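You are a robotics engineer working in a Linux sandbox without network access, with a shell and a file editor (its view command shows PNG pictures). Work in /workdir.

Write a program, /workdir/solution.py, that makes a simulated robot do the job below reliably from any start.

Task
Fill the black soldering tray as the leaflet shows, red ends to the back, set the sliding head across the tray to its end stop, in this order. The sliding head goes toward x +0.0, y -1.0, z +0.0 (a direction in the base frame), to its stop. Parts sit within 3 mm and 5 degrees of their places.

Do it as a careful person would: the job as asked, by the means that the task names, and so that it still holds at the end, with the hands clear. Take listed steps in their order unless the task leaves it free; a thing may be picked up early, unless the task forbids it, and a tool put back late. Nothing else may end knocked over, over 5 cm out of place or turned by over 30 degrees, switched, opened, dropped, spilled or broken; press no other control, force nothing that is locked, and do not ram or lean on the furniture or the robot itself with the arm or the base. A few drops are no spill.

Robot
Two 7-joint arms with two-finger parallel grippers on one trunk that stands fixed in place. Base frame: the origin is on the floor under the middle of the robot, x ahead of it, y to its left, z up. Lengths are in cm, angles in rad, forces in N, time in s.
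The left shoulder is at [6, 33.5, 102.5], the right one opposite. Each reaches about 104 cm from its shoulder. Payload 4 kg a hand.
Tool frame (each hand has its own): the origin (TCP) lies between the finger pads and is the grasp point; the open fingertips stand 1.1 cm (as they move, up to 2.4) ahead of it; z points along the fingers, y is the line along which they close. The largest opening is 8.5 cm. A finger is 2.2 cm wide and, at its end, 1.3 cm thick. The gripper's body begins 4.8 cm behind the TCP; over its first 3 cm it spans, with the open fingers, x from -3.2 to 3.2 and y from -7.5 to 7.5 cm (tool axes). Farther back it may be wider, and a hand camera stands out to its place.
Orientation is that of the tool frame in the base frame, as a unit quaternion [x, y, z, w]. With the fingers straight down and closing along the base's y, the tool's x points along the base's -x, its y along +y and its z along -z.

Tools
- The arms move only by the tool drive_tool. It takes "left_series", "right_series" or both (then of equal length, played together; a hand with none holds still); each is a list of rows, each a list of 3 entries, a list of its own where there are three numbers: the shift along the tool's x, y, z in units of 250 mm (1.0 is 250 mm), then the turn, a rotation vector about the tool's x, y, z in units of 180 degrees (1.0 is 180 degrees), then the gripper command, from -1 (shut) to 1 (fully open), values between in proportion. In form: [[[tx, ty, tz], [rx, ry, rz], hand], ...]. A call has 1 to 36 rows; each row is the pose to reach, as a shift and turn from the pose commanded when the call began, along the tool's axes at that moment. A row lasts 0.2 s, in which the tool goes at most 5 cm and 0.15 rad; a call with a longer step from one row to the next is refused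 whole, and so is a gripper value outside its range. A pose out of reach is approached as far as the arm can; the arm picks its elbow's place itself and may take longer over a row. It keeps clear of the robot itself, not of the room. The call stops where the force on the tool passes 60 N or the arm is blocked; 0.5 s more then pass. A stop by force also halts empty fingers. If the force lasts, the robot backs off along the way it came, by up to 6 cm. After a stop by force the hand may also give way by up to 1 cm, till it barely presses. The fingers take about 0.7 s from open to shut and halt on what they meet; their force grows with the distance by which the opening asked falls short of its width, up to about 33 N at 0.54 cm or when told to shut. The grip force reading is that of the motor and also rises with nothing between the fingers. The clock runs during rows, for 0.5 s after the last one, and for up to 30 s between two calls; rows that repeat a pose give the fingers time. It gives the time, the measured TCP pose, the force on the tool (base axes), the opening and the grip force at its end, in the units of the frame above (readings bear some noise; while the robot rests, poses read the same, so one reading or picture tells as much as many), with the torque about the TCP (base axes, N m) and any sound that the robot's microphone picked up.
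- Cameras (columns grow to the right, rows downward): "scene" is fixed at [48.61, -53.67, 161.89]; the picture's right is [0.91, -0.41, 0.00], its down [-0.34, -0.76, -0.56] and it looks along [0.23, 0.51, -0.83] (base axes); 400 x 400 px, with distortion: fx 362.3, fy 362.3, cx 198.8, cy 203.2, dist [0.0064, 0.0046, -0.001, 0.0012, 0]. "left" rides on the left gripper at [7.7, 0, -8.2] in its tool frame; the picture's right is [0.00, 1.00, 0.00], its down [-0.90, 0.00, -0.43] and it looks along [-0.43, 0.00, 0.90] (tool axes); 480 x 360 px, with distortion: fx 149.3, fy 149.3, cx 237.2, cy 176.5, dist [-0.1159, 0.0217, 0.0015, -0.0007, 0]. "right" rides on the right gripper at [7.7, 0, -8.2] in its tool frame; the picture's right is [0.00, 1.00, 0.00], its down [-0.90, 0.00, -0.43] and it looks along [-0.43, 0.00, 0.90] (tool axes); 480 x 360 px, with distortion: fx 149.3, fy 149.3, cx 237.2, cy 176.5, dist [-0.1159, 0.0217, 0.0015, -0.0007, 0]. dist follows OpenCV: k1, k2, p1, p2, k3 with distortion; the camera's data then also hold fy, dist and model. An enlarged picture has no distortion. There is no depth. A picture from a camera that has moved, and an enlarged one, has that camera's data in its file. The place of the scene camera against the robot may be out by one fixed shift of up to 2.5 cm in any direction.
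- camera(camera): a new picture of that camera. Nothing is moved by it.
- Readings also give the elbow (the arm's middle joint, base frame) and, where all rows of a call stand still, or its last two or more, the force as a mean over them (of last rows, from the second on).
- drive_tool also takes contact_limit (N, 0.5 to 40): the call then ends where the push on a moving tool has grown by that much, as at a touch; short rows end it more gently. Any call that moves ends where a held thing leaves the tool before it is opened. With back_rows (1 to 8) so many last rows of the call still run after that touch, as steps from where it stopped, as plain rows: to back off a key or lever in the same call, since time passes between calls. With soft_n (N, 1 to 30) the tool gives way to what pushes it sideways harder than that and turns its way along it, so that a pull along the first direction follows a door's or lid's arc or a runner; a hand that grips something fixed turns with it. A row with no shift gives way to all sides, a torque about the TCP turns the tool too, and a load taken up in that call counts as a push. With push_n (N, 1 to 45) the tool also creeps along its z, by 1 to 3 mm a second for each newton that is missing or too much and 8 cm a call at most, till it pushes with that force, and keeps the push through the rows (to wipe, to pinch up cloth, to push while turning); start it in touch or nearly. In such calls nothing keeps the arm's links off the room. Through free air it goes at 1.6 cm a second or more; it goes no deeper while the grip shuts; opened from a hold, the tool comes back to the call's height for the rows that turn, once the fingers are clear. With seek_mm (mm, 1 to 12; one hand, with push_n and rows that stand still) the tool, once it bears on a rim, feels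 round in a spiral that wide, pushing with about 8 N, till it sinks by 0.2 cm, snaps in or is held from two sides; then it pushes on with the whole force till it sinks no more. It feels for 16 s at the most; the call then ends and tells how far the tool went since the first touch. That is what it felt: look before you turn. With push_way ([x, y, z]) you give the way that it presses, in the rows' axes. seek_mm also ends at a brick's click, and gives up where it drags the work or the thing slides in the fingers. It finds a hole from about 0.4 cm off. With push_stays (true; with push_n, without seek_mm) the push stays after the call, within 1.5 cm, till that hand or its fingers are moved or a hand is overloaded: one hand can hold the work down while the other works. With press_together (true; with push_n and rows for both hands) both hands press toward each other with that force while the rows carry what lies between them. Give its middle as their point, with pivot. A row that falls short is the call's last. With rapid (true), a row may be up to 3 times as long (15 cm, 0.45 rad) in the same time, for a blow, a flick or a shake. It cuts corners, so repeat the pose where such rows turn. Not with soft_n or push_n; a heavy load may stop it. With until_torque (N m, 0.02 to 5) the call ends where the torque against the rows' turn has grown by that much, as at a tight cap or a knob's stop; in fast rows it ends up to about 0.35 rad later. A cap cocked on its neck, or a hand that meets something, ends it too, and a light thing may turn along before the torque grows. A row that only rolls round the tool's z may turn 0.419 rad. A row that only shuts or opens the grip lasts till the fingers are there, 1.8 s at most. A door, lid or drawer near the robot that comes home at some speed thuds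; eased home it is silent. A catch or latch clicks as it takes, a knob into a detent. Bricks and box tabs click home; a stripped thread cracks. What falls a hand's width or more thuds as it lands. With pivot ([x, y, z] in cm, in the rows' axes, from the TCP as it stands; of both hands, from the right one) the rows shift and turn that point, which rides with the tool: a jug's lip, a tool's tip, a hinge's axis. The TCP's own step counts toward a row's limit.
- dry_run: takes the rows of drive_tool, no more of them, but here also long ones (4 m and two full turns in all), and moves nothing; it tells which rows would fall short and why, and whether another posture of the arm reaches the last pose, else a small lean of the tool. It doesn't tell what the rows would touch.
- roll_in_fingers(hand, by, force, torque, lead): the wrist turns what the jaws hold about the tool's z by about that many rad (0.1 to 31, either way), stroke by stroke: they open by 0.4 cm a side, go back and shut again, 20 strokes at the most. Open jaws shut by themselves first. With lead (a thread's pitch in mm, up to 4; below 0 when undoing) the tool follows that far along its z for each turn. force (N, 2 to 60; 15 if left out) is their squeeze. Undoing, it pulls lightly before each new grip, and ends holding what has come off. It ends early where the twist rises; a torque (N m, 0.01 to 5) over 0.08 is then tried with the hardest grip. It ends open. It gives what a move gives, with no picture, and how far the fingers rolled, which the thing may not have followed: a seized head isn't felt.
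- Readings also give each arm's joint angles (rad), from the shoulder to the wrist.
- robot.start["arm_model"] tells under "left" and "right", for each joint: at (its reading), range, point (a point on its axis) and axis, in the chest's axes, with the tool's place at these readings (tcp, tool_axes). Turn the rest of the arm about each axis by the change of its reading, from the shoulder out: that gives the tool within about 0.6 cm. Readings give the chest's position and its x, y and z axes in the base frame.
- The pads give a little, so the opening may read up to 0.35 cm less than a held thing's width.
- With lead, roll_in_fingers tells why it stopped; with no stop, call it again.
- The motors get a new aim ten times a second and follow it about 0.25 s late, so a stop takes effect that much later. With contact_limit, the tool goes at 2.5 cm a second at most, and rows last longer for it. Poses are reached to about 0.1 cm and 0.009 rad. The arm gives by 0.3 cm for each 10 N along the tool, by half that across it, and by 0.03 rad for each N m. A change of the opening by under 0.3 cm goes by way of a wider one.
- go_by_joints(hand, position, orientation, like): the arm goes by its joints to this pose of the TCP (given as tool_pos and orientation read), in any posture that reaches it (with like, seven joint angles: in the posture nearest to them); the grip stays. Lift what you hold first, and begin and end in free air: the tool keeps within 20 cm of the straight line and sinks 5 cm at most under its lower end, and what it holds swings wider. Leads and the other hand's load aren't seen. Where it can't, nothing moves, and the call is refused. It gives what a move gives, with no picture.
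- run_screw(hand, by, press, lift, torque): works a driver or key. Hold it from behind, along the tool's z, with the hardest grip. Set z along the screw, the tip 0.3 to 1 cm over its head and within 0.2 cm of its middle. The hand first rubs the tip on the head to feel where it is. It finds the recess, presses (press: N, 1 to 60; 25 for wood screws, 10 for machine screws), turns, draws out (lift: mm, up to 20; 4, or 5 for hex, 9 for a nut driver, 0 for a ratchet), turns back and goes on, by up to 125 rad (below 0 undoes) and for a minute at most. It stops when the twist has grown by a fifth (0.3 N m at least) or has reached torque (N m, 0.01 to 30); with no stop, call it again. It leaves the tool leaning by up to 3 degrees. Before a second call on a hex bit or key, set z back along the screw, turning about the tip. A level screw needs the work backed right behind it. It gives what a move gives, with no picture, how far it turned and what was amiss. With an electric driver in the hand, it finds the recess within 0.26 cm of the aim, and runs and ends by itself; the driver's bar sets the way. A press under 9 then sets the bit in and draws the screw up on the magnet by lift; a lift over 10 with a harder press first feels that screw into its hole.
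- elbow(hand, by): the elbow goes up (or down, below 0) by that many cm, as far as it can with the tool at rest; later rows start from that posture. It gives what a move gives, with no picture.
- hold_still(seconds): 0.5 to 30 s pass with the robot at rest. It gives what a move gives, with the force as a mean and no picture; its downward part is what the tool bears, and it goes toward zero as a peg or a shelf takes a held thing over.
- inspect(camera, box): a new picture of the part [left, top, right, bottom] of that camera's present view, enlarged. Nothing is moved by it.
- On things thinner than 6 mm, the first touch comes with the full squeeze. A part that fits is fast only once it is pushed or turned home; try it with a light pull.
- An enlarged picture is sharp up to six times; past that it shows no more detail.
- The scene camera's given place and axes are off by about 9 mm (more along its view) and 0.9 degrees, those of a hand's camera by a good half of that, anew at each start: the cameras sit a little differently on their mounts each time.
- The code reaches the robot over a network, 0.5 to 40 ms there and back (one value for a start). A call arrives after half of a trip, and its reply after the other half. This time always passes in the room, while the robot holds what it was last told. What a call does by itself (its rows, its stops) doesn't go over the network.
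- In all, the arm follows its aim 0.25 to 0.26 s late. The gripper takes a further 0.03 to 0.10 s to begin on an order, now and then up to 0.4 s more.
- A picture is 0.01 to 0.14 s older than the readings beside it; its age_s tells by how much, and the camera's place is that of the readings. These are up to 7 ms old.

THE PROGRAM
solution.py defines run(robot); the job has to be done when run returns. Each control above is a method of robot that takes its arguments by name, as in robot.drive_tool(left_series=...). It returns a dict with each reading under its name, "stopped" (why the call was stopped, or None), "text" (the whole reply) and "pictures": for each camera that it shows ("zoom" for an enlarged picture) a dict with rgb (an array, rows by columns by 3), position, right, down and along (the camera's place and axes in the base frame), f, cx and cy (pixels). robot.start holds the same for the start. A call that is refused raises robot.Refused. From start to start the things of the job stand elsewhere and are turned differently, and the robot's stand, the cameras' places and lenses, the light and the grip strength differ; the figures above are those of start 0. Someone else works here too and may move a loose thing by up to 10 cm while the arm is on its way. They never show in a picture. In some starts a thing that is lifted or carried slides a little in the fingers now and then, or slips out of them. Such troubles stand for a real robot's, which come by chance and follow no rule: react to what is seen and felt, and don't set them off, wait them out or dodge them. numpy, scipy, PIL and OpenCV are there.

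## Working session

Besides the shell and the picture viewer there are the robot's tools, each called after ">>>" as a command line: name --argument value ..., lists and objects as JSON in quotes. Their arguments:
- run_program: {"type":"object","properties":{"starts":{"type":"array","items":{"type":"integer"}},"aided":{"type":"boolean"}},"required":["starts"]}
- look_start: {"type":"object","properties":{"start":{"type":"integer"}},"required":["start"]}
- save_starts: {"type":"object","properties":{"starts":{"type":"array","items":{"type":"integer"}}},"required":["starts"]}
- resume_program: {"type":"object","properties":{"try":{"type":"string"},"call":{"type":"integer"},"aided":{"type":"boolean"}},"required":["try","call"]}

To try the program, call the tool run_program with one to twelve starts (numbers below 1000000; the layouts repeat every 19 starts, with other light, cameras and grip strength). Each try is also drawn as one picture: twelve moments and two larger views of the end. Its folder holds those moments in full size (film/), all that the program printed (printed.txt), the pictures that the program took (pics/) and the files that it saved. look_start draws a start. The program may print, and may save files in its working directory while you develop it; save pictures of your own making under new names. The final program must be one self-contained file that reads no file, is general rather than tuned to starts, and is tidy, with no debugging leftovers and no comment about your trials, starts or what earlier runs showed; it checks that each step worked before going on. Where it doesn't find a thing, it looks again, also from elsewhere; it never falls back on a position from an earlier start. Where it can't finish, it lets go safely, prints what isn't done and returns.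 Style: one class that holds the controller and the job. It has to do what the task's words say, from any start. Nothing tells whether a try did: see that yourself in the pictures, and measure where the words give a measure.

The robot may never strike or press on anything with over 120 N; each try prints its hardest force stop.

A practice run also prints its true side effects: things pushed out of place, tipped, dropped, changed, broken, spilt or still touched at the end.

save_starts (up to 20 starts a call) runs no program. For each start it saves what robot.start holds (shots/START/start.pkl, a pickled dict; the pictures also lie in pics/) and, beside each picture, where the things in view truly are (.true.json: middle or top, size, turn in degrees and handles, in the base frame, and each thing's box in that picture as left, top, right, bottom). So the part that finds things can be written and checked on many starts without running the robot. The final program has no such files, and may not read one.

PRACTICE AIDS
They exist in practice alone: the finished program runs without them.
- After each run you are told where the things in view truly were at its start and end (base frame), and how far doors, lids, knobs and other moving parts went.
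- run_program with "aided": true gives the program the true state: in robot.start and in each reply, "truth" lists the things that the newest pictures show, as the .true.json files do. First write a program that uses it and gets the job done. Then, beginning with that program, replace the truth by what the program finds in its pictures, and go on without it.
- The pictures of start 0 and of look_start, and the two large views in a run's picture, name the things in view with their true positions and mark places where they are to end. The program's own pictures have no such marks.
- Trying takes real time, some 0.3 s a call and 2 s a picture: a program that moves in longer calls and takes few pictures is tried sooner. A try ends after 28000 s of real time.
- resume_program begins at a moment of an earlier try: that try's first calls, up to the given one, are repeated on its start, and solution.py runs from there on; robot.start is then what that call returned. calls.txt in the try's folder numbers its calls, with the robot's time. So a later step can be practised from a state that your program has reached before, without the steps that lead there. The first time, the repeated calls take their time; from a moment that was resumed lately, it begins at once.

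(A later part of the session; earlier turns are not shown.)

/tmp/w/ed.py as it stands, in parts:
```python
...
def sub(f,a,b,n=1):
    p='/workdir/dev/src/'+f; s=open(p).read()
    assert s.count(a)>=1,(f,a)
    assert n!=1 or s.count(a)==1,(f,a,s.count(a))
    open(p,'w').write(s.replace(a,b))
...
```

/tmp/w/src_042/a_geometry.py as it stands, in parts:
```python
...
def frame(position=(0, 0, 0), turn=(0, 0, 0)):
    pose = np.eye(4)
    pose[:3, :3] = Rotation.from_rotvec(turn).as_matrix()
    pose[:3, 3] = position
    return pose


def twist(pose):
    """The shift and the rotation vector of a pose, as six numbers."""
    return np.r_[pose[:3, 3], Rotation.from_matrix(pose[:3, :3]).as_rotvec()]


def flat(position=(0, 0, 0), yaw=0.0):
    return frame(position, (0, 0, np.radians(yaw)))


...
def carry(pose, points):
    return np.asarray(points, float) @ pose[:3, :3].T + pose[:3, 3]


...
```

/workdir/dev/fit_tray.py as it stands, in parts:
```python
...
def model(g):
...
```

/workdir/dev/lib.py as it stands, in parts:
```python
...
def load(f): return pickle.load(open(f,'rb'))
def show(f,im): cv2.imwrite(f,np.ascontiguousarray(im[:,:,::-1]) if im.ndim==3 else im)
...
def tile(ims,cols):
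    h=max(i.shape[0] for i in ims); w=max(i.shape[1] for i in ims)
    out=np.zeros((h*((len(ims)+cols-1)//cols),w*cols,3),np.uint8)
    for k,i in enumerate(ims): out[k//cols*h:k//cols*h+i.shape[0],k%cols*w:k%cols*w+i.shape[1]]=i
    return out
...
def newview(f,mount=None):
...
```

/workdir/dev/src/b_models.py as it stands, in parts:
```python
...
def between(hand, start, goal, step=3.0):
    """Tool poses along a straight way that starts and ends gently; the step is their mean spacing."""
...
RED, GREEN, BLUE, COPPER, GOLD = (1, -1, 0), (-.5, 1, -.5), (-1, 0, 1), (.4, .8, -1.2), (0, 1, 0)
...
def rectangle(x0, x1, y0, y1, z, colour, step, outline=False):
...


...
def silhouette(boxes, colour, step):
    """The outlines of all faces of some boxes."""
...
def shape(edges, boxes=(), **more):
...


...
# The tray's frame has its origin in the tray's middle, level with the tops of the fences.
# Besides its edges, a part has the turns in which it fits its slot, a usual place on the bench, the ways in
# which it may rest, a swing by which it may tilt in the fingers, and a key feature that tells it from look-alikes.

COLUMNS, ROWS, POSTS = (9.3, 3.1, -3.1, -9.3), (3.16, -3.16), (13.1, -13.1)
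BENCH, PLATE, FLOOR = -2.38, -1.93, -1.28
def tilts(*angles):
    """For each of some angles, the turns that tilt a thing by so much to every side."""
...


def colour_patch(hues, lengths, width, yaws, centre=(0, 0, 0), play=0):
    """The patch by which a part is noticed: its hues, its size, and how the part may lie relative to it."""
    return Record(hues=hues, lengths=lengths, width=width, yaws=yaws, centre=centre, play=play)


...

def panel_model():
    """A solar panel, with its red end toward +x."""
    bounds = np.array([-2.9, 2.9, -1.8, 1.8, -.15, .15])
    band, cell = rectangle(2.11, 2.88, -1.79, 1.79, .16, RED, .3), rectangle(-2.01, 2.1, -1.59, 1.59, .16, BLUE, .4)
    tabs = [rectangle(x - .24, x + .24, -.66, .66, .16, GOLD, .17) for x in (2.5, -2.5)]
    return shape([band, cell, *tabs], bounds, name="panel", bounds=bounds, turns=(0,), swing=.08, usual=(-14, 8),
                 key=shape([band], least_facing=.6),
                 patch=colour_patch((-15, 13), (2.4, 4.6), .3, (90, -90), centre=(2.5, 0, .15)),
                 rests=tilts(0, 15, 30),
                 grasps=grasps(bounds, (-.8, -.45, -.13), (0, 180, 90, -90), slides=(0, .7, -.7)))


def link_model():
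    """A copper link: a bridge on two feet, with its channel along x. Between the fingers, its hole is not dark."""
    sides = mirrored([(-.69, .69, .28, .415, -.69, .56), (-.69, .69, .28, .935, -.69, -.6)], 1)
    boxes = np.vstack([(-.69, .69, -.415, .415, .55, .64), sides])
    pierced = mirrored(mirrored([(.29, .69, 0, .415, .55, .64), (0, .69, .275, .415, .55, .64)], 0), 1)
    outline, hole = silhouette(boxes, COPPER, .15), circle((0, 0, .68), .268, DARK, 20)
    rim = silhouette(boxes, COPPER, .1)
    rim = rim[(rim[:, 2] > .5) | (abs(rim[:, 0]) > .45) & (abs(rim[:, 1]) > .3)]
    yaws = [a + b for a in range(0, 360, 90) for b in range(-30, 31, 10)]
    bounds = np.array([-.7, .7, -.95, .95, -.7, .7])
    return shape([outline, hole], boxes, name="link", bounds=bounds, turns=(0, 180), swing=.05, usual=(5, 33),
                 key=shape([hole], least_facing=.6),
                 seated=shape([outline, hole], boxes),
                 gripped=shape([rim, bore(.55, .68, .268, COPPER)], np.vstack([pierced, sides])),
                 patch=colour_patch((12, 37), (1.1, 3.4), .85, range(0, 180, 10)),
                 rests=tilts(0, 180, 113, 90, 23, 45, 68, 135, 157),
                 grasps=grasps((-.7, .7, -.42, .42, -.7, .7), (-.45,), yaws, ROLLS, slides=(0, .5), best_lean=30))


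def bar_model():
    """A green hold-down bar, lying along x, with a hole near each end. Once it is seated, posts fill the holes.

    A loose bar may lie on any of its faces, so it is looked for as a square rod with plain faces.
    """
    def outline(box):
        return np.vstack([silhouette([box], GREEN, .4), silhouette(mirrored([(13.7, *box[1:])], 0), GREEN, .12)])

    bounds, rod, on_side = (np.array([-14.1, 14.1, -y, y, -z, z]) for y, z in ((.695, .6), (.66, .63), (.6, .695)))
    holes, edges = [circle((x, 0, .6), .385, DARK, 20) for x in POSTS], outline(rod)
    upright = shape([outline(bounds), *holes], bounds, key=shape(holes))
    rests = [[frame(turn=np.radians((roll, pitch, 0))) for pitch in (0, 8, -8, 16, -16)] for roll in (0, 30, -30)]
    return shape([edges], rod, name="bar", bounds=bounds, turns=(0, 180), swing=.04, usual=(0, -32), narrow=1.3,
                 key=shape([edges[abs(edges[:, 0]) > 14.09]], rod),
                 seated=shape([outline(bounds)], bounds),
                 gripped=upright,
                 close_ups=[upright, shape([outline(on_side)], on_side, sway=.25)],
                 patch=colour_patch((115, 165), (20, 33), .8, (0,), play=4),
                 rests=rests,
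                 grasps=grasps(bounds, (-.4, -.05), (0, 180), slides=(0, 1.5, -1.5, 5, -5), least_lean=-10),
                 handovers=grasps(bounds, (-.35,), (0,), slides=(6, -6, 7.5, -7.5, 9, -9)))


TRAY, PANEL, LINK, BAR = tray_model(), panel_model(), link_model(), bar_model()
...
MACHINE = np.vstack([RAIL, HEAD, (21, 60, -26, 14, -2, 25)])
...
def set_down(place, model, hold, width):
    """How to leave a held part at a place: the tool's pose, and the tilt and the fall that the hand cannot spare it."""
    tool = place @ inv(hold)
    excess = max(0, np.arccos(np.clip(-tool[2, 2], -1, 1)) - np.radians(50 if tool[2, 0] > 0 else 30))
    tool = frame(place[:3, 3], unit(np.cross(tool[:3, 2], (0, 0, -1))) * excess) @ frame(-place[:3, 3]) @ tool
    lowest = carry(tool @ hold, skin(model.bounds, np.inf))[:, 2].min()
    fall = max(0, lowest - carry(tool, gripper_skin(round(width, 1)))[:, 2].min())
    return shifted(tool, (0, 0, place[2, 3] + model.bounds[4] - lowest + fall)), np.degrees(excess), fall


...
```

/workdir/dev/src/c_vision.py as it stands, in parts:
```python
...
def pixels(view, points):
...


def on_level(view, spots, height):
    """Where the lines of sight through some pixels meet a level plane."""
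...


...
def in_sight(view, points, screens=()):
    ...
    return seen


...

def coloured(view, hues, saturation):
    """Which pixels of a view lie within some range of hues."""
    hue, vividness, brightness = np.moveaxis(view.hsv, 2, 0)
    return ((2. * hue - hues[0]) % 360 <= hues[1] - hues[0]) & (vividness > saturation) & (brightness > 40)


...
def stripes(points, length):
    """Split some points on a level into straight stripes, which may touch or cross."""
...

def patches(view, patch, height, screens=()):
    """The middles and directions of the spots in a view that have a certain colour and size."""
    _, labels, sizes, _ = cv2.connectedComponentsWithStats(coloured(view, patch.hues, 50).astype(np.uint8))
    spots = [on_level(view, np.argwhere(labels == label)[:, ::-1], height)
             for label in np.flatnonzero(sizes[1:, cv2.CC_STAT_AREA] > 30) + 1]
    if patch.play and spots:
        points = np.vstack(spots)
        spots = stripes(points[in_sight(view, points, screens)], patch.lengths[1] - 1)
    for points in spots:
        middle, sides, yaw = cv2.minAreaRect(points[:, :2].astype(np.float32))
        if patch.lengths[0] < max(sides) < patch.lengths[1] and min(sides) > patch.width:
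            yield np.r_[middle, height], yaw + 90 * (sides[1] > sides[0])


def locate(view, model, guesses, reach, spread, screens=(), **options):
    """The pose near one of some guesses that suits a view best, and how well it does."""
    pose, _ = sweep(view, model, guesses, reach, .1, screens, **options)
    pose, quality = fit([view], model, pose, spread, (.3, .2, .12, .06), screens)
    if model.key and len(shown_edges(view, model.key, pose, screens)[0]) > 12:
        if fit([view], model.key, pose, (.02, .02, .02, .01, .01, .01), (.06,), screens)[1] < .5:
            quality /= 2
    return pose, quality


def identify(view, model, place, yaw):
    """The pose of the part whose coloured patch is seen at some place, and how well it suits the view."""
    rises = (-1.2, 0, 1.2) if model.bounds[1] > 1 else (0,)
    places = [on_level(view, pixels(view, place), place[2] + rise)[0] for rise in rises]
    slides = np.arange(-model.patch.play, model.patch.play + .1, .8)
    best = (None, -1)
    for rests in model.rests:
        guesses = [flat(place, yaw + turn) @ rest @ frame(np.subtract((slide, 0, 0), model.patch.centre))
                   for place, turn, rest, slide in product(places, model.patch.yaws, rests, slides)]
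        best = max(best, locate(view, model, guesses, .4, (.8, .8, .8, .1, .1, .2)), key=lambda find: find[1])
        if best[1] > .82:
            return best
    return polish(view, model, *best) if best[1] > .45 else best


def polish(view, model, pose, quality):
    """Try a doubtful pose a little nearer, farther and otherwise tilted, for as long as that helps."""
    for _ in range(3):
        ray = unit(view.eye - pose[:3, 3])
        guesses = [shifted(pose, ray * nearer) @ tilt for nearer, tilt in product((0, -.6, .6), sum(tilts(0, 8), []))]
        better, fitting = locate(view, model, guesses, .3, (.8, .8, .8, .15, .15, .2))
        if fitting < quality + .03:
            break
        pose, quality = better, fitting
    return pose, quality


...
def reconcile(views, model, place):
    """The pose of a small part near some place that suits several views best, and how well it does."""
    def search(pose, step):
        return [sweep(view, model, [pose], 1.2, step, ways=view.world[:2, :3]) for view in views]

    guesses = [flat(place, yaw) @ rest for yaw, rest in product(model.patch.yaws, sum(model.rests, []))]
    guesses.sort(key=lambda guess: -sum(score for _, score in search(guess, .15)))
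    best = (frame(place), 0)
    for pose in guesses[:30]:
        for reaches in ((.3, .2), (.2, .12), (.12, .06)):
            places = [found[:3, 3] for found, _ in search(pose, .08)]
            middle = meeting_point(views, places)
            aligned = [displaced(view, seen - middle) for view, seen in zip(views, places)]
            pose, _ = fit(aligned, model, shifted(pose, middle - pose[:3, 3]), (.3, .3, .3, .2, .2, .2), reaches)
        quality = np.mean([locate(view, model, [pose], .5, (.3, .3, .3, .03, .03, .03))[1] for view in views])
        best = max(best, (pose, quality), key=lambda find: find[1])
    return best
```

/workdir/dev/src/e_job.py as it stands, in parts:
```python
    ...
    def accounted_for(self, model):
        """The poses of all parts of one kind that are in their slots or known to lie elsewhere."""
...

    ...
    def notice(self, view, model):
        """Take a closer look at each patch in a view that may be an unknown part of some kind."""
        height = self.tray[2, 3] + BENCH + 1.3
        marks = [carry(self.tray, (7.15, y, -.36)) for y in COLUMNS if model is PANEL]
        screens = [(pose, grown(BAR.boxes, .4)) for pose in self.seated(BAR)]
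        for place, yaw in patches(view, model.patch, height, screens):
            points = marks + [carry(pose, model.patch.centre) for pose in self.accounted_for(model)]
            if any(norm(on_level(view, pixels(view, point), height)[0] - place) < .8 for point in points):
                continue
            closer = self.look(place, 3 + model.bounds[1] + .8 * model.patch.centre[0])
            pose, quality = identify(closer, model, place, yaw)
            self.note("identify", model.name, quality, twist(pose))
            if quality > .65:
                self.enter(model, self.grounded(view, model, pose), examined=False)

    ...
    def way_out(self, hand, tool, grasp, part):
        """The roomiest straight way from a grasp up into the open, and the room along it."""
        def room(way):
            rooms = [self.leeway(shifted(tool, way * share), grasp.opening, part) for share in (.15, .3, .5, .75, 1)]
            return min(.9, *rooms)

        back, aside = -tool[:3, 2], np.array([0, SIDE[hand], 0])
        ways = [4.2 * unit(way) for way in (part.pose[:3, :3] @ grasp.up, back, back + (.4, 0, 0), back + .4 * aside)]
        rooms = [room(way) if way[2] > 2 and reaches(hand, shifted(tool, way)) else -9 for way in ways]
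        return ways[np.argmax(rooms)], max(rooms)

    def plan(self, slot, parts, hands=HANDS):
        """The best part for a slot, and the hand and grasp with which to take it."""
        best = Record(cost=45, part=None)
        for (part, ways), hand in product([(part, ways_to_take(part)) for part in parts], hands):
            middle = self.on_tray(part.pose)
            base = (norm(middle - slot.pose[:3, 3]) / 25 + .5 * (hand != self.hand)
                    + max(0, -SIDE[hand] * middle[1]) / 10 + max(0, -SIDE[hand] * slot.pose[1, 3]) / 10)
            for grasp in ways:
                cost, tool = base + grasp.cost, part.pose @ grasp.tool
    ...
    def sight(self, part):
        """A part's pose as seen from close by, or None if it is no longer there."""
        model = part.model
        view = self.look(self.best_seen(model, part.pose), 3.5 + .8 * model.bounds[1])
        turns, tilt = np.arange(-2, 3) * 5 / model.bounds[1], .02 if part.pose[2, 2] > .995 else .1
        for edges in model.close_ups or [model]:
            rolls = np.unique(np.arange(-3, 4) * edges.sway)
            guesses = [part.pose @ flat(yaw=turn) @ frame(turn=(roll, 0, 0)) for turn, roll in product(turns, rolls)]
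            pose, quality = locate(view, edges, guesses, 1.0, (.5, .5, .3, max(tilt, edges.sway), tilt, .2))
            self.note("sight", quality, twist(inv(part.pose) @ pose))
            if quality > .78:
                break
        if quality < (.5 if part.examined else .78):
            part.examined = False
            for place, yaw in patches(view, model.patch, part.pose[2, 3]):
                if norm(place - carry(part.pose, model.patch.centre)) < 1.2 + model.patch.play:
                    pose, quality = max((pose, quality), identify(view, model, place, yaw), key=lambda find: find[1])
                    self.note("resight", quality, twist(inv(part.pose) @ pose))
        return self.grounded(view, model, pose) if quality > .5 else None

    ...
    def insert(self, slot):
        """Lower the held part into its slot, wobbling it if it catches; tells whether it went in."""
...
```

View /tmp/w/a.png

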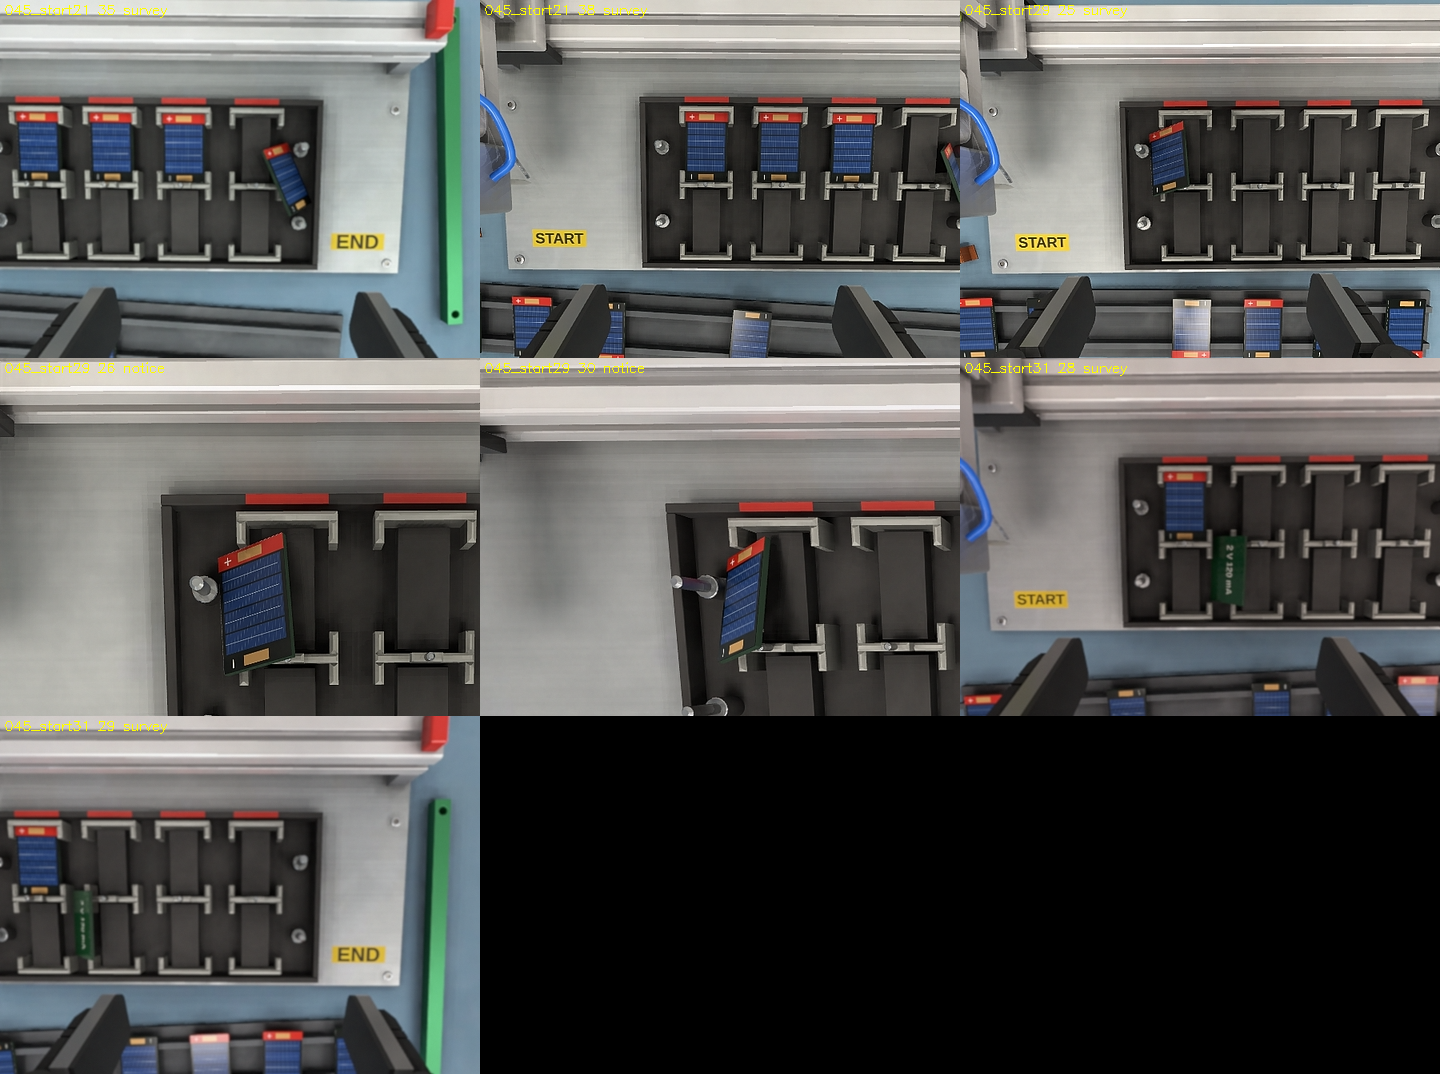

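```bash
cd /workdir; cat > /tmp/w/p1.py <<'E'
exec(open('/workdir/dev/lib.py').read())
for run,k in (('045_start21',35),('045_start29',26),('045_start31',28)):
    d=load(f'/workdir/runs/{run}/v{k:03d}.pkl')
    print(run, twist(d['tray']))
    for t in d['truth']:
        if 'solar' in t['name']: print('  ',{a:b for a,b in t.items() if a not in('box',)})
E
python3 /tmp/w/p1.py; for r in 045_start21 045_start29 045_start31; do grep -B6 -A4 CHAOS runs/$r/log.txt | cut -c1-150 | head -40; done
```

```text
045_start21 [70.426 -1.969 76.287  0.     0.     0.   ]
   {'name': 'red-ended solar panel', 'centre': [57.7, 30.0, 75.5], 'size': [5.8, 3.6, 0.3], 'yaw': 177.0, 'tilt': 0, 'foot_top_z': [75.4, 75.7]}
   {'name': 'red-ended solar panel', 'centre': [57.3, 23.3, 75.5], 'size': [5.8, 3.6, 0.3], 'yaw': 179.0, 'tilt': 0, 'foot_top_z': [75.4, 75.7]}
   {'name': 'red-ended solar panel', 'centre': [56.9, 16.6, 75.5], 'size': [5.8, 3.6, 0.3], 'yaw': -2.0, 'tilt': 0, 'foot_top_z': [75.4, 75.7]}
   {'name': 'red-ended solar panel', 'centre': [73.7, 7.3, 76.1], 'size': [5.8, 3.6, 0.3], 'yaw': 179.0, 'tilt': 0, 'foot_top_z': [76.0, 76.3]}
   {'name': 'red-ended solar panel', 'centre': [56.2, 3.2, 75.5], 'size': [5.8, 3.6, 0.3], 'yaw': -4.0, 'tilt': 0, 'foot_top_z': [75.4, 75.7]}
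   {'name': 'red-ended solar panel', 'centre': [73.7, 1.1, 76.1], 'size': [5.8, 3.6, 0.3], 'yaw': 180.0, 'tilt': 0, 'foot_top_z': [76.0, 76.3]}
   {'name': 'red-ended solar panel', 'centre': [73.6, -5.1, 76.1], 'size': [5.8, 3.6, 0.3], 'yaw': -180.0, 'tilt': 0, 'foot_top_z': [76.0, 76.3]}
   {'name': 'red-ended solar panel', 'centre': [71.2, -14.1, 76.4], 'size': [5.8, 3.6, 0.3], 'yaw': -156.0, 'tilt': 46, 'foot_top_z': [75.0, 77.8]}
045_start29 [70.488 -2.043 76.432  0.     0.    -0.003]
   {'name': 'red-ended solar panel', 'centre': [57.7, 33.8, 75.5], 'size': [5.8, 3.6, 0.3], 'yaw': 179.0, 'tilt': 0, 'foot_top_z': [75.4, 75.7]}
   {'name': 'red-ended solar panel', 'centre': [57.6, 27.1, 75.5], 'size': [5.8, 3.6, 0.3], 'yaw': -179.0, 'tilt': 0, 'foot_top_z': [75.4, 75.7]}
   {'name': 'red-ended solar panel', 'centre': [57.5, 20.4, 75.5], 'size': [5.8, 3.6, 0.3], 'yaw': 0.0, 'tilt': 0, 'foot_top_z': [75.4, 75.7]}
   {'name': 'red-ended solar panel', 'centre': [72.9, 8.8, 76.8], 'size': [5.8, 3.6, 0.3], 'yaw': -175.0, 'tilt': 33, 'foot_top_z': [75.0, 78.7]}
   {'name': 'red-ended solar panel', 'centre': [57.3, 7.0, 75.5], 'size': [5.8, 3.6, 0.3], 'yaw': -2.0, 'tilt': 0, 'foot_top_z': [75.4, 75.7]}
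   {'name': 'red-ended solar panel', 'centre': [57.3, 0.3, 75.5], 'size': [5.8, 3.6, 0.3], 'yaw': 179.0, 'tilt': 0, 'foot_top_z': [75.4, 75.7]}
   {'name': 'red-ended solar panel', 'centre': [57.2, -6.4, 75.5], 'size': [5.8, 3.6, 0.3], 'yaw': 177.0, 'tilt': 0, 'foot_top_z': [75.4, 75.7]}
   {'name': 'red-ended solar panel', 'centre': [57.1, -13.1, 75.5], 'size': [5.8, 3.6, 0.3], 'yaw': -1.0, 'tilt': 0, 'foot_top_z': [75.4, 75.7]}
045_start31 [70.421 -1.969 76.284  0.     0.    -0.001]
   {'name': 'red-ended solar panel', 'centre': [53.7, 26.2, 75.5], 'size': [5.8, 3.6, 0.3], 'yaw': -177.0, 'tilt': 0, 'foot_top_z': [75.4, 75.7]}
   {'name': 'red-ended solar panel', 'centre': [68.3, 3.6, 76.4], 'size': [5.8, 3.6, 0.3], 'yaw': 179.0, 'tilt': 137, 'foot_top_z': [75.0, 77.8]}
   {'name': 'red-ended solar panel', 'centre': [54.3, 12.8, 75.5], 'size': [5.8, 3.6, 0.3], 'yaw': 4.0, 'tilt': 0, 'foot_top_z': [75.4, 75.7]}
   {'name': 'red-ended solar panel', 'centre': [73.7, 7.3, 76.1], 'size': [5.8, 3.6, 0.3], 'yaw': 179.0, 'tilt': 0, 'foot_top_z': [76.0, 76.3]}
   {'name': 'red-ended solar panel', 'centre': [54.9, -0.6, 75.5], 'size': [5.8, 3.6, 0.3], 'yaw': 2.0, 'tilt': 0, 'foot_top_z': [75.4, 75.7]}
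   {'name': 'red-ended solar panel', 'centre': [55.2, -7.3, 75.5], 'size': [5.8, 3.6, 0.3], 'yaw': -177.0, 'tilt': 0, 'foot_top_z': [75.4, 75.7]}
   {'name': 'red-ended solar panel', 'centre': [55.5, -14.0, 75.5], 'size': [5.8, 3.6, 0.3], 'yaw': -179.0, 'tilt': 0, 'foot_top_z': [75.4, 75.7]}
   {'name': 'red-ended solar panel', 'centre': [55.8, -20.6, 75.5], 'size': [5.8, 3.6, 0.3], 'yaw': 3.0, 'tilt': 0, 'foot_top_z': [75.4, 75.7]}
# sight 0.991 [ 0.046 -0.017  0.154 -0.003  0.002 -0.003]
# room now 3.0 stretch 57.595
  [89] t=185.1 drive r n=18 p=[55.36, -16.85, 77.21] F=[0.9, 0.2, -0.4] w=4.77 g=0.0 q=[-0.1, 1.1, -0.9, 1.3, 0.7, 1.2, 2.3] {'contact_limit': 4, 'sof
# approach left -0.006
  [90] t=186.7 drive r n=1 p=[55.36, -16.85, 77.22] F=[-0.4, -0.9, 0.2] w=3.6 g=43.7 q=[-0.1, 1.1, -0.9, 1.3, 0.7, 1.2, 2.3]  
  [91] t=189.1 drive r n=9 p=[55.37, -17.04, 81.55] F=[0.4, 0.3, 0.1] w=3.6 g=43.2 q=[-0.1, 1.1, -0.9, 1.3, 0.7, 1.3, 2.3] {'contact_limit': 12, 'soft
# CHAOS drop panel 29 36
  [92] t=196.0 drive r n=31 p=[71.47, -11.81, 81.78] F=[0.3, 0.4, 0.2] w=4.86 g=0.0 q=[0.2, 1.0, -0.2, 0.9, 0.3, 1.1, -0.1]  
  [93] t=196.9 drive r n=2 p=[71.48, -11.8, 81.82] F=[0.2, 0.7, 0.0] w=4.86 g=0.0 q=[0.2, 1.0, -0.2, 0.9, 0.3, 1.1, -0.1]  
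  [94] t=198.1 drive r n=1 p=[71.51, -11.83, 81.78] F=[-0.3, -0.1, -0.1] w=0.01 g=32.1 q=[0.2, 1.0, -0.2, 0.9, 0.3, 1.1, -0.1]  
# MISHAP a part slipped out of the fingers
# sight 0.973 [ 0.019 -0.004  0.04   0.007  0.     0.003]
# room now 1.158 stretch 50.095
  [47] t=98.8 drive l n=18 p=[57.13, 13.93, 77.08] F=[-0.4, 0.4, 0.5] w=4.85 g=0.1 q=[0.5, 0.8, 0.2, 1.7, -0.2, 0.5, -0.1] {'contact_limit': 4, 'soft_
# approach left -0.005
  [48] t=99.9 drive l n=1 p=[57.07, 13.73, 77.25] F=[0.6, -0.5, 0.8] w=3.58 g=28.2 q=[0.5, 0.8, 0.2, 1.7, -0.2, 0.5, -0.2]  
  [49] t=102.3 drive l n=9 p=[57.11, 13.81, 81.35] F=[-0.8, -0.6, 0.5] w=3.58 g=27.9 q=[0.5, 0.7, 0.3, 1.7, -0.2, 0.6, -0.2] {'contact_limit': 12, 'so
# CHAOS drop panel 5 7
  [50] t=104.4 drive l n=7 p=[73.21, 7.23, 81.98] F=[0.3, -0.3, -0.2] w=4.78 g=0.0 q=[0.5, 1.1, 0.3, 0.8, -0.2, 1.1, -0.3]  
  [51] t=105.3 drive l n=2 p=[73.19, 7.24, 82.01] F=[0.8, 0.8, 0.4] w=4.78 g=0.2 q=[0.5, 1.1, 0.3, 0.8, -0.2, 1.1, -0.3]  
  [52] t=106.5 drive l n=1 p=[73.4, 7.2, 82.06] F=[-0.8, -0.2, 0.7] w=0.0 g=21.1 q=[0.5, 1.1, 0.3, 0.8, -0.2, 1.1, -0.3]  
# MISHAP a part slipped out of the fingers
# sight 1.0 [ 0.069 -0.111 -0.002 -0.     0.022 -0.001]
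# room now 1.078 stretch 50.667
  [45] t=98.4 drive l n=18 p=[54.26, 6.04, 77.25] F=[0.5, -1.5, -0.2] w=4.85 g=0.0 q=[0.7, 0.8, 0.3, 1.7, -0.2, 0.5, -0.4] {'contact_limit': 4, 'soft_
# approach left 0.003
  [46] t=99.8 drive l n=1 p=[54.26, 6.04, 77.32] F=[-0.2, -0.3, -1.1] w=3.61 g=23.0 q=[0.7, 0.8, 0.3, 1.7, -0.2, 0.5, -0.4]  
  [47] t=102.2 drive l n=9 p=[54.23, 6.06, 81.46] F=[-0.2, 0.5, 0.2] w=3.61 g=22.6 q=[0.7, 0.7, 0.3, 1.6, -0.2, 0.6, -0.5] {'contact_limit': 12, 'soft
# CHAOS drop panel 7 8
  [48] t=104.8 drive l n=9 p=[73.37, 7.45, 81.92] F=[0.1, 0.2, -0.9] w=4.8 g=0.1 q=[0.5, 1.1, 0.2, 0.8, -0.2, 1.1, -0.3]  
  [49] t=105.8 drive l n=2 p=[73.37, 7.45, 81.93] F=[-0.6, -0.4, 0.0] w=4.8 g=0.1 q=[0.5, 1.1, 0.2, 0.8, -0.2, 1.1, -0.3]  
  [50] t=106.9 drive l n=1 p=[73.37, 7.45, 81.93] F=[-0.2, -0.8, -0.1] w=0.0 g=18.9 q=[0.5, 1.1, 0.2, 0.8, -0.2, 1.1, -0.3]  
# MISHAP a part slipped out of the fingers
--
# sight 0.973 [ 0.029 -0.079 -0.107 -0.002 -0.004 -0.003]
# room now 1.119 stretch 44.794
  [58] t=118.1 drive l n=18 p=[53.72, 19.51, 77.2] F=[0.4, 0.0, -0.1] w=4.82 g=0.0 q=[0.4, 0.7, 0.2, 1.9, -0.2, 0.4, -0.3] {'contact_limit': 4, 'soft_
# approach left 0.007
  [59] t=119.2 drive l n=1 p=[53.73, 19.53, 77.2] F=[0.1, 0.5, 0.0] w=3.62 g=22.9 q=[0.5, 0.7, 0.2, 1.9, -0.1, 0.4, -0.3]  
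  [60] t=121.6 drive l n=9 p=[53.67, 19.49, 81.46] F=[0.6, -0.1, -0.1] w=3.62 g=22.6 q=[0.5, 0.6, 0.2, 1.8, -0.1, 0.5, -0.3] {'contact_limit': 12, 'so
# CHAOS drop panel 6 10
  [61] t=123.9 drive l n=8 p=[72.74, 1.74, 82.03] F=[0.4, -0.1, 0.2] w=4.88 g=0.1 q=[0.5, 1.1, 0.2, 0.7, -0.1, 1.2, -0.4]  
  [62] t=124.8 drive l n=2 p=[72.55, 1.63, 82.04] F=[0.3, -0.5, 0.7] w=4.88 g=0.1 q=[0.5, 1.1, 0.2, 0.7, -0.1, 1.2, -0.4]  
  [63] t=125.9 drive l n=1 p=[72.55, 1.63, 82.05] F=[0.3, 0.1, 0.0] w=0.05 g=17.9 q=[0.5, 1.1, 0.2, 0.7, -0.1, 1.2, -0.4]  
# MISHAP a part slipped out of the fingers
```

```bash
cd /workdir; for r in runs/0{33,43}_*; do n=$(grep -c "slipped" $r/log.txt); if [ $n -gt 0 ]; then echo == $r; grep -E '^# (FILL|PLAN|MISHAP|INSERT|ASIDE)' $r/log.txt | sed -E 's/([0-9]\.[0-9])[0-9]+/\1/g; s/  */ /g; s/\[ /[/g; s/ att .*//' | grep -B1 -A2 slipped | cut -c1-100; fi; done; ls runs | wc -l; grep -l "slipped" runs/0[0-3]*/log.txt | wc -l
```

```text
== runs/033_start100
# PLAN left link [60.1 34.4 74.5] cost 3.8 room 0.9
# MISHAP a part slipped out of the fingers
# PLAN left link [68.8 35.3 74.6] cost 3.8 room 0.9
# INSERT link wobble 0.0 left 0.0
--
# PLAN left link [75.8 32.4 74.6] cost 4.1 room 0.9
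# MISHAP a part slipped out of the fingers
# PLAN left link [74.8 32.7 74.6] cost 5.0 room 0.9
# INSERT link wobble 0.0 left 0.0
== runs/033_start104
# PLAN right panel [54.3 -16.0 75.5] cost 3.0 room 0.9
# MISHAP a part slipped out of the fingers
# PLAN right panel [66.5 -12.2 76.6] cost 9.2 room 0.4
# INSERT panel wobble 0.0 left -0.0
== runs/033_start107
# PLAN right panel [54.8 -0.5 75.4] cost 2.9 room 0.9
# MISHAP a part slipped out of the fingers
# PLAN right panel [60.4 -2.9 74.0] cost 8.7 room 0.9
# ASIDE [54.9 -0.3 75.5] tilt 0.5
--
# PLAN left link [63.0 34.4 74.5] cost 3.4 room 0.9
# MISHAP a part slipped out of the fingers
# PLAN left link [70.4 7.2 77.1] cost 6.2 room 0.4
# INSERT link wobble 0.0 left 0.5
== runs/033_start110
# PLAN left link [68.2 34.6 74.6] cost 4.0 room 0.9
# MISHAP a part slipped out of the fingers
# PLAN left link [69.3 34.5 74.7] cost 4.0 room 0.9
# INSERT link wobble 0.0 left 0.0
== runs/033_start111
# PLAN left link [90.3 23.0 74.6] cost 8.3 room 0.6
# MISHAP a part slipped out of the fingers
# PLAN left link [60.9 15.5 74.6] cost 25.0 room 0.9
# ASIDE [64.5 31.9 75.0] tilt 114.0
== runs/043_start100
# PLAN left link [60.2 34.4 74.6] cost 3.8 room 0.9
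# MISHAP a part slipped out of the fingers
# PLAN left link [68.9 35.3 74.6] cost 3.8 room 0.9
# INSERT link wobble 0.0 left 0.0
119
25
```

```bash
cd /workdir; cat > /tmp/w/p2.py <<'E'
exec(open('/workdir/dev/lib.py').read())
import glob
ims=[]
P=np.array([68.4,3.65,76.4])
for f in sorted(glob.glob('/workdir/runs/045_start31/v*.pkl'))[27:]:
    v=newview(f); d=v.d
    if carry(v.world,P)[2]<5: continue
    u=pixels(v,P); H,W=v.rgb.shape[:2]
    if not(40<u[0]<W-40 and 40<u[1]<H-40): continue
    s=v.focus/carry(v.world,P)[2]
    if not in_sight(v,P[None])[0]: continue
    r=int(4.2*s)
    im=cv2.getRectSubPix(v.rgb,(2*r,2*r),tuple(u.astype(float))); im=cv2.resize(im,(300,300),interpolation=cv2.INTER_CUBIC)
    cv2.putText(im,f[-7:-4]+' '+d['who']+' %.0f'%s,(4,14),0,.45,(255,255,0)); ims.append((s,im,f,v.eye))
print(len(ims))
ims.sort(key=lambda a:-a[0])
sel=ims[::max(1,len(ims)//15)][:15]
show('/tmp/w/a.png',tile([a[1] for a in sel],5))
v=newview('/workdir/runs/045_start31/v028.pkl'); u=pixels(v,P).astype(int)
print(v.rgb.shape, v.hsv[u[1]-30:u[1]+30:10,u[0]-20:u[0]+20:8].reshape(-1,3).tolist())
m=coloured(v,(115,165),50); print(m.sum())
v=newview('/workdir/runs/045_start31/v029.pkl'); m=coloured(v,(115,165),50); m[:,:600]=0; print(np.percentile(v.hsv[m],(5,50,95),axis=0))
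E
python3 /tmp/w/p2.py
```

```text
73
(358, 480, 3) [[14, 30, 95], [65, 180, 17], [64, 102, 40], [69, 146, 42], [71, 164, 42], [15, 33, 93], [68, 213, 18], [58, 83, 43], [45, 31, 99], [70, 155, 41], [13, 28, 81], [69, 198, 27], [67, 144, 39], [58, 46, 72], [71, 179, 40], [15, 39, 26], [69, 173, 34], [65, 102, 45], [55, 36, 77], [69, 130, 45], [18, 46, 28], [69, 159, 37], [66, 103, 47], [67, 94, 49], [69, 112, 48], [15, 35, 29], [68, 159, 37], [65, 87, 50], [66, 102, 50], [70, 109, 49]]
1224Traceback (most recent call last):
  File "/tmp/w/p2.py", line 22, in <module>
    v=newview('/workdir/runs/045_start31/v029.pkl'); m=coloured(v,(115,165),50); m[:,:600]=0; print(np.percentile(v.hsv[m],(5,50,95),axis=0))
                                                                                                    ~~~~~~~~~~~~~^^^^^^^^^^^^^^^^^^^^^^^^^^^
    return _quantile_unchecked(
        a, q, axis, out, overwrite_input, method, keepdims, weights)
    return _ureduce(a,
                    func=_quantile_ureduce_func,
    ...<5 lines>...
                    overwrite_input=overwrite_input,
                    method=method)
    r = func(a, **kwargs)
    result = _quantile(arr,
                       quantiles=q,
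    ...<2 lines>...
                       out=out,
                       weights=wgt)
    previous = arr[previous_indexes]
               ~~~^^^^^^^^^^^^^^^^^^
IndexError: index 0 is out of bounds for axis 0 with size 0
```

View /tmp/w/a.png

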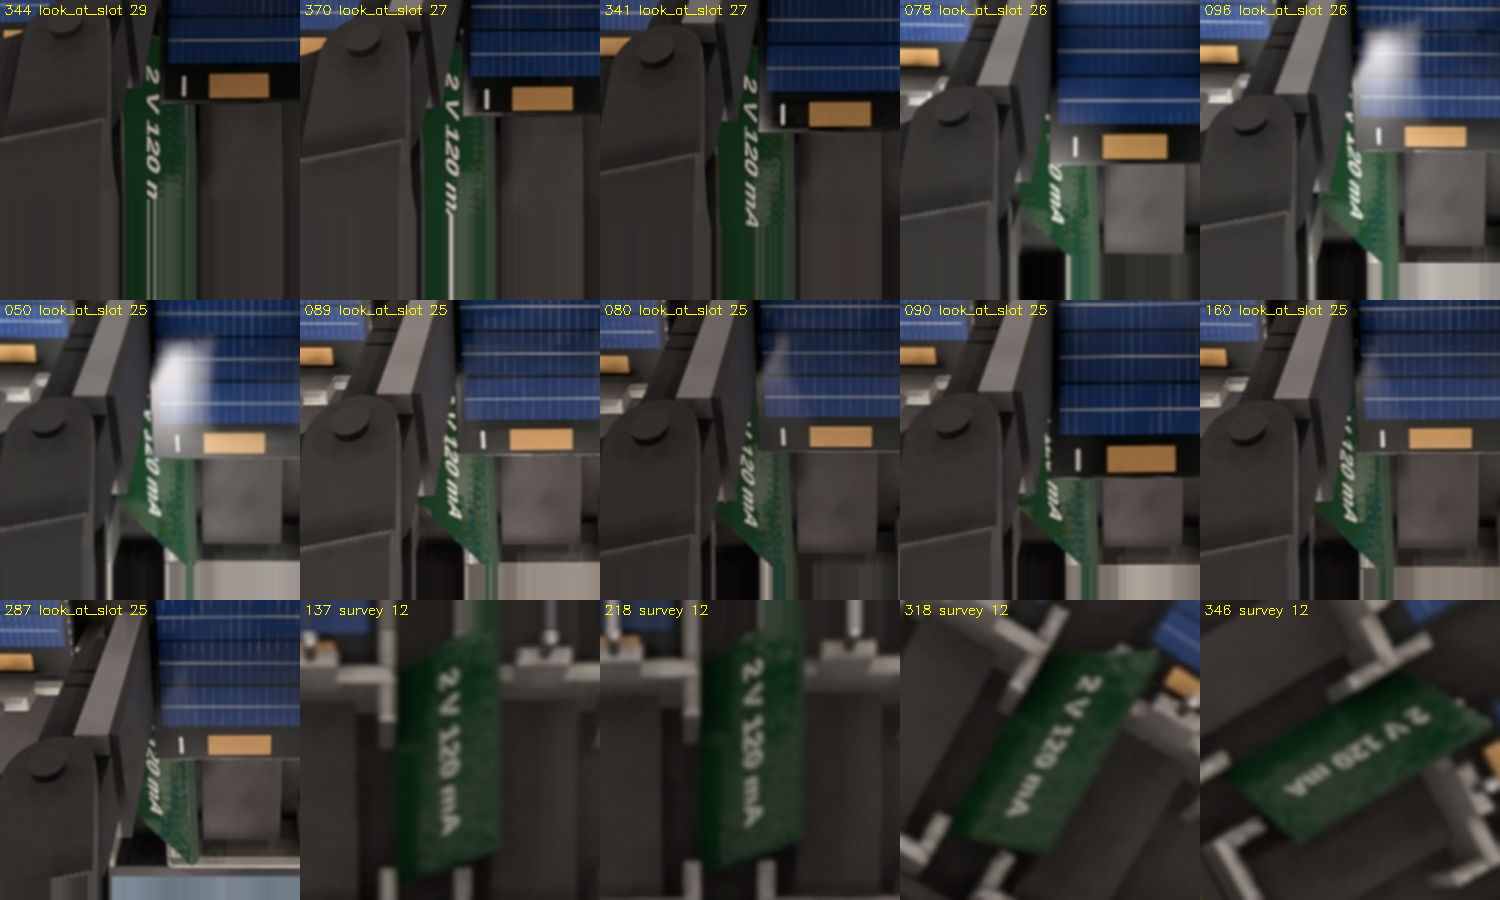

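```bash
cd /workdir; cp -r dev/src dev/src_045_backup; cat /tmp/w/ed.py; cat > /tmp/w/e46.py <<'E'
import sys; sys.path.insert(0,'/tmp/w'); from ed import *
B,C,D,J='b_models.py','c_vision.py','d_robot.py','e_job.py'
sub(B,'''# Besides its edges, a part has the turns in which it fits its slot, a usual place on the bench, the ways in
# which it may rest, a swing by which it may tilt in the fingers, and a key feature that tells it from look-alikes.
''','''# Besides its edges, a part has the turns in which it fits its slot, a usual place on the bench, a swing by which
# it may tilt in the fingers, and a key feature that tells it from look-alikes.
''')
sub(B,'''def colour_patch(hues, lengths, width, yaws, centre=(0, 0, 0), play=0):
    """The patch by which a part is noticed: its hues, its size, and how the part may lie relative to it."""
    return Record(hues=hues, lengths=lengths, width=width, yaws=yaws, centre=centre, play=play)
''','''def colour_patch(hues, lengths, width, yaws, rests, **more):
    """A patch by which a part is noticed: its colour, its size, and how the part may lie relative to it."""
    optional = {"centre": (0, 0, 0), "play": 0, "brightness": (40, 256)}
    return Record(hues=hues, lengths=lengths, width=width, yaws=yaws, rests=rests, **optional | more)
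''')
between(B,'def panel_model():','def link_model():','''def panel_model():
    """A solar panel, with its red end toward +x and a dark green back."""
    bounds, over = np.array([-2.9, 2.9, -1.8, 1.8, -.15, .15]), frame(turn=(np.pi, 0, 0))
    band, cell = rectangle(2.11, 2.88, -1.79, 1.79, .16, RED, .3), rectangle(-2.01, 2.1, -1.59, 1.59, .16, BLUE, .4)
    tabs = [rectangle(x - .24, x + .24, -.66, .66, .16, GOLD, .17) for x in (2.5, -2.5)]
    back = silhouette([bounds], GREEN, .3)
    back = back[np.where(back[:, 8], back[:, 2] < 0, back[:, 2] > .1)]
    rests = tilts(0, 15, 30, 45, 60)
    overturned = [[rest @ over for rest in group] for group in rests]
    level = grasps(bounds, (-.8, -.45, -.13), (0, 180, 90, -90), slides=(0, .7, -.7))
    on_edge = grasps(bounds[[0, 1, 4, 5, 2, 3]], (-.6, .1, .8), (90, -90))
    return shape([band, cell, *tabs, back], bounds, name="panel", bounds=bounds, turns=(0,), swing=.08, usual=(-14, 8),
                 key=shape([band], least_facing=.6),
                 patches=[colour_patch((-15, 13), (1.5, 4.6), .3, (90, -90), rests, centre=(2.5, 0, .15)),
                          colour_patch((115, 165), (4.5, 8.5), 2, (0,), overturned, brightness=(14, 100))],
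                 grasps=level + rolled(on_edge, 90) + rolled(level, 180) + rolled(on_edge, 270))


''')
sub(B,'''                 patch=colour_patch((12, 37), (1.1, 3.4), .85, range(0, 180, 10)),
                 rests=tilts(0, 180, 113, 90, 23, 45, 68, 135, 157),
''','''                 patches=[colour_patch((12, 37), (1.1, 3.4), .85, range(0, 180, 10), rests)],
''')
sub(B,'''    bounds = np.array([-.7, .7, -.95, .95, -.7, .7])
''','''    bounds, rests = np.array([-.7, .7, -.95, .95, -.7, .7]), tilts(0, 180, 113, 90, 23, 45, 68, 135, 157)
''')
sub(B,'''                 patch=colour_patch((115, 165), (20, 33), .8, (0,), play=4),
                 rests=rests,
''','''                 patches=[colour_patch((115, 165), (20, 33), .8, (0,), rests, play=4)],
''')
sub(B,'''    return ways


# ---------------------------------------------------------------- edge models''','''    return ways


def rolled(ways, roll):
    """Some ways to pinch a box, applied to another of its faces; they are a second choice."""
    turn = frame(turn=(np.radians(roll), 0, 0))
    return [Record(**vars(way) | {"tool": turn @ way.tool, "up": turn[:3, 2], "cost": way.cost + 3}) for way in ways]


# ---------------------------------------------------------------- edge models''')
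sub(B,'''    excess = max(0, np.arccos(np.clip(-tool[2, 2], -1, 1)) - np.radians(50 if tool[2, 0] > 0 else 30))
''','''    steepest = 50 if tool[2, 0] > 0 or model is PANEL and tool[2, 2] > 0 else 30
    excess = max(0, np.arccos(np.clip(-tool[2, 2], -1, 1)) - np.radians(steepest))
''')
sub(C,'''def coloured(view, hues, saturation):
    """Which pixels of a view lie within some range of hues."""
    hue, vividness, brightness = np.moveaxis(view.hsv, 2, 0)
    return ((2. * hue - hues[0]) % 360 <= hues[1] - hues[0]) & (vividness > saturation) & (brightness > 40)
''','''def coloured(view, hues, saturation, brightness=(40, 256)):
    """Which pixels of a view lie within some ranges of hue and brightness."""
    hue, vividness, value = np.moveaxis(view.hsv.astype(int), 2, 0)
    lit = (value > brightness[0]) & (value < brightness[1])
    return ((2 * hue - hues[0]) % 360 <= hues[1] - hues[0]) & (vividness > saturation) & lit
''')
between(C,'def patches(view','def locate(','''def patches(view, model, height, screens=()):
    """The spots in a view that have the colour and size of a part's patch, with their middles and directions."""
    for patch in model.patches:
        mask = coloured(view, patch.hues, 50, patch.brightness)
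        _, labels, sizes, _ = cv2.connectedComponentsWithStats(mask.astype(np.uint8))
        spots = [on_level(view, np.argwhere(labels == label)[:, ::-1], height)
                 for label in np.flatnonzero(sizes[1:, cv2.CC_STAT_AREA] > 30) + 1]
        if patch.play and spots:
            points = np.vstack(spots)
            spots = stripes(points[in_sight(view, points, screens)], patch.lengths[1] - 1)
        for points in spots:
            middle, sides, yaw = cv2.minAreaRect(points[:, :2].astype(np.float32))
            if patch.lengths[0] < max(sides) < patch.lengths[1] and min(sides) > patch.width:
                yield patch, np.r_[middle, height], yaw + 90 * (sides[1] > sides[0])


''')
between(C,'def identify(','def polish(','''def identify(view, model, patch, place, yaw):
    """The pose of the part whose coloured patch is seen at some place, and how well it suits the view."""
    rises = (-1.2, 0, 1.2, 2.4) if model.bounds[1] > 1 else (0,)
    places = [on_level(view, pixels(view, place), place[2] + rise)[0] for rise in rises]
    slides = np.arange(-patch.play, patch.play + .1, .8)
    best = (None, -1)
    for rests in patch.rests:
        guesses = [flat(place, yaw + turn) @ rest @ frame(np.subtract((slide, 0, 0), patch.centre))
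                   for place, turn, rest, slide in product(places, patch.yaws, rests, slides)]
        best = max(best, locate(view, model, guesses, .4, (.8, .8, .8, .1, .1, .2)), key=lambda find: find[1])
        if best[1] > .82:
            return best
    return polish(view, model, *best) if best[1] > .45 else best


''')
sub(C,'''    guesses = [flat(place, yaw) @ rest for yaw, rest in product(model.patch.yaws, sum(model.rests, []))]
''','''    guesses = [flat(place, yaw) @ rest for patch in model.patches for yaw in patch.yaws for rest in sum(patch.rests, [])]
''')
sub(J,'''        for place, yaw in patches(view, model.patch, height, screens):
            points = marks + [carry(pose, model.patch.centre) for pose in self.accounted_for(model)]''','''        for patch, place, yaw in patches(view, model, height, screens):
            points = marks + [carry(pose, patch.centre) for pose in self.accounted_for(model)]''')
sub(J,'''.8 * model.patch.centre[0])
            pose, quality = identify(closer, model, place, yaw)''','''.8 * patch.centre[0])
            pose, quality = identify(closer, model, patch, place, yaw)''')
sub(J,'''            for place, yaw in patches(view, model.patch, part.pose[2, 3]):
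                if norm(place - carry(part.pose, model.patch.centre)) < 1.2 + model.patch.play:
                    pose, quality = max((pose, quality), identify(view, model, place, yaw), key=lambda find: find[1])
''','''            for patch, place, yaw in patches(view, model, part.pose[2, 3]):
                if norm((place - carry(part.pose, patch.centre))[:2]) < 1.2 + patch.play:
                    anew = identify(view, model, patch, place, yaw)
                    pose, quality = max((pose, quality), anew, key=lambda find: find[1])
''')
E
python3 /tmp/w/e46.py; grep -n "\.patch\b\|\.rests" dev/src/*.py
```

```text
import sys
def sub(f,a,b,n=1):
    p='/workdir/dev/src/'+f; s=open(p).read()
    assert s.count(a)>=1,(f,a)
    assert n!=1 or s.count(a)==1,(f,a,s.count(a))
    open(p,'w').write(s.replace(a,b))
def between(f,a,b,new):
    p='/workdir/dev/src/'+f; s=open(p).read()
    i=s.index(a); j=s.index(b,i) if b else len(s)
    open(p,'w').write(s[:i]+new+s[j:])
dev/src/c_vision.py:180:    for rests in patch.rests:
dev/src/c_vision.py:218:    guesses = [flat(place, yaw) @ rest for patch in model.patches for yaw in patch.yaws for rest in sum(patch.rests, [])]
```

```bash
cd /workdir; cat > /tmp/w/p3.py <<'E'
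exec(open('/workdir/dev/lib.py').read())
import glob,re
def truepose(t): return np.array(t['centre'])
for run,lo,hi in (('045_start21',33,120),('045_start29',25,90),('045_start31',28,140)):
    print('==',run)
    n=0
    for k in range(lo,hi):
        v=newview(f'/workdir/runs/{run}/v{k:03d}.pkl'); d=v.d
        if d['who'] not in('survey','notice'): continue
        v.screens.append((d['tray'],MACHINE))
        T=[t for t in d['truth'] if 'solar' in t['name'] and t['tilt']>20]
        for t in T:
            if not in_sight(v,truepose(t)[None])[0]: continue
            h=d['tray'][2,3]+BENCH+1.3; out=[]
            for patch,place,yw in patches(v,PANEL,h):
                if norm(place-on_level(v,pixels(v,truepose(t)),h)[0])<3.6 and abs(carry(inv(d['tray']),place)[0]-7.3)>.9:
                    t0=time.time(); pose,q=identify(v,PANEL,patch,place,yw)
                    out.append(f"q={q:.2f} err={(pose[:3,3]-truepose(t)).round(1)} tilt={np.degrees(np.arccos(pose[2,2])):.0f} {time.time()-t0:.1f}s")
            print(k,d['who'],'true tilt',t['tilt'],out); n+=1
        if n>9: break
E
python3 /tmp/w/p3.py
```

```text
== 045_start21
35 survey true tilt 46 ['q=0.90 err=[ 0.   0.  -0.1] tilt=46 0.8s']
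37 survey true tilt 46 []
38 survey true tilt 46 []
40 survey true tilt 46 []
== 045_start29
25 survey true tilt 33 ['q=0.78 err=[-0.1  0.   0. ] tilt=53 1.6s']
26 notice true tilt 33 ['q=0.59 err=[ 0.4 -0.4 -2.5] tilt=14 1.5s']
28 survey true tilt 33 ['q=0.57 err=[ 5.   2.9 -3.3] tilt=19 1.4s']
30 notice true tilt 33 ['q=0.45 err=[-0.2 -1.5  1.7] tilt=28 1.0s']
== 045_start31
28 survey true tilt 137 ['q=0.85 err=[ 0.1 -0.1 -1.8] tilt=145 0.2s']
29 survey true tilt 137 []
31 survey true tilt 137 ['q=0.90 err=[ 0.3 -0.1 -0.4] tilt=137 0.3s']
32 survey true tilt 137 []
52 survey true tilt 135 ['q=0.92 err=[ 0.5  0.1 -1.1] tilt=136 0.5s']
55 survey true tilt 135 ['q=0.95 err=[ 0.   0.  -0.1] tilt=134 0.5s']
56 survey true tilt 135 []
99 survey true tilt 135 ['q=0.97 err=[ 0.5  0.  -0.8] tilt=136 0.5s']
103 survey true tilt 135 []
104 survey true tilt 135 ['q=0.88 err=[ 0.   0.  -0.4] tilt=129 0.5s']
```

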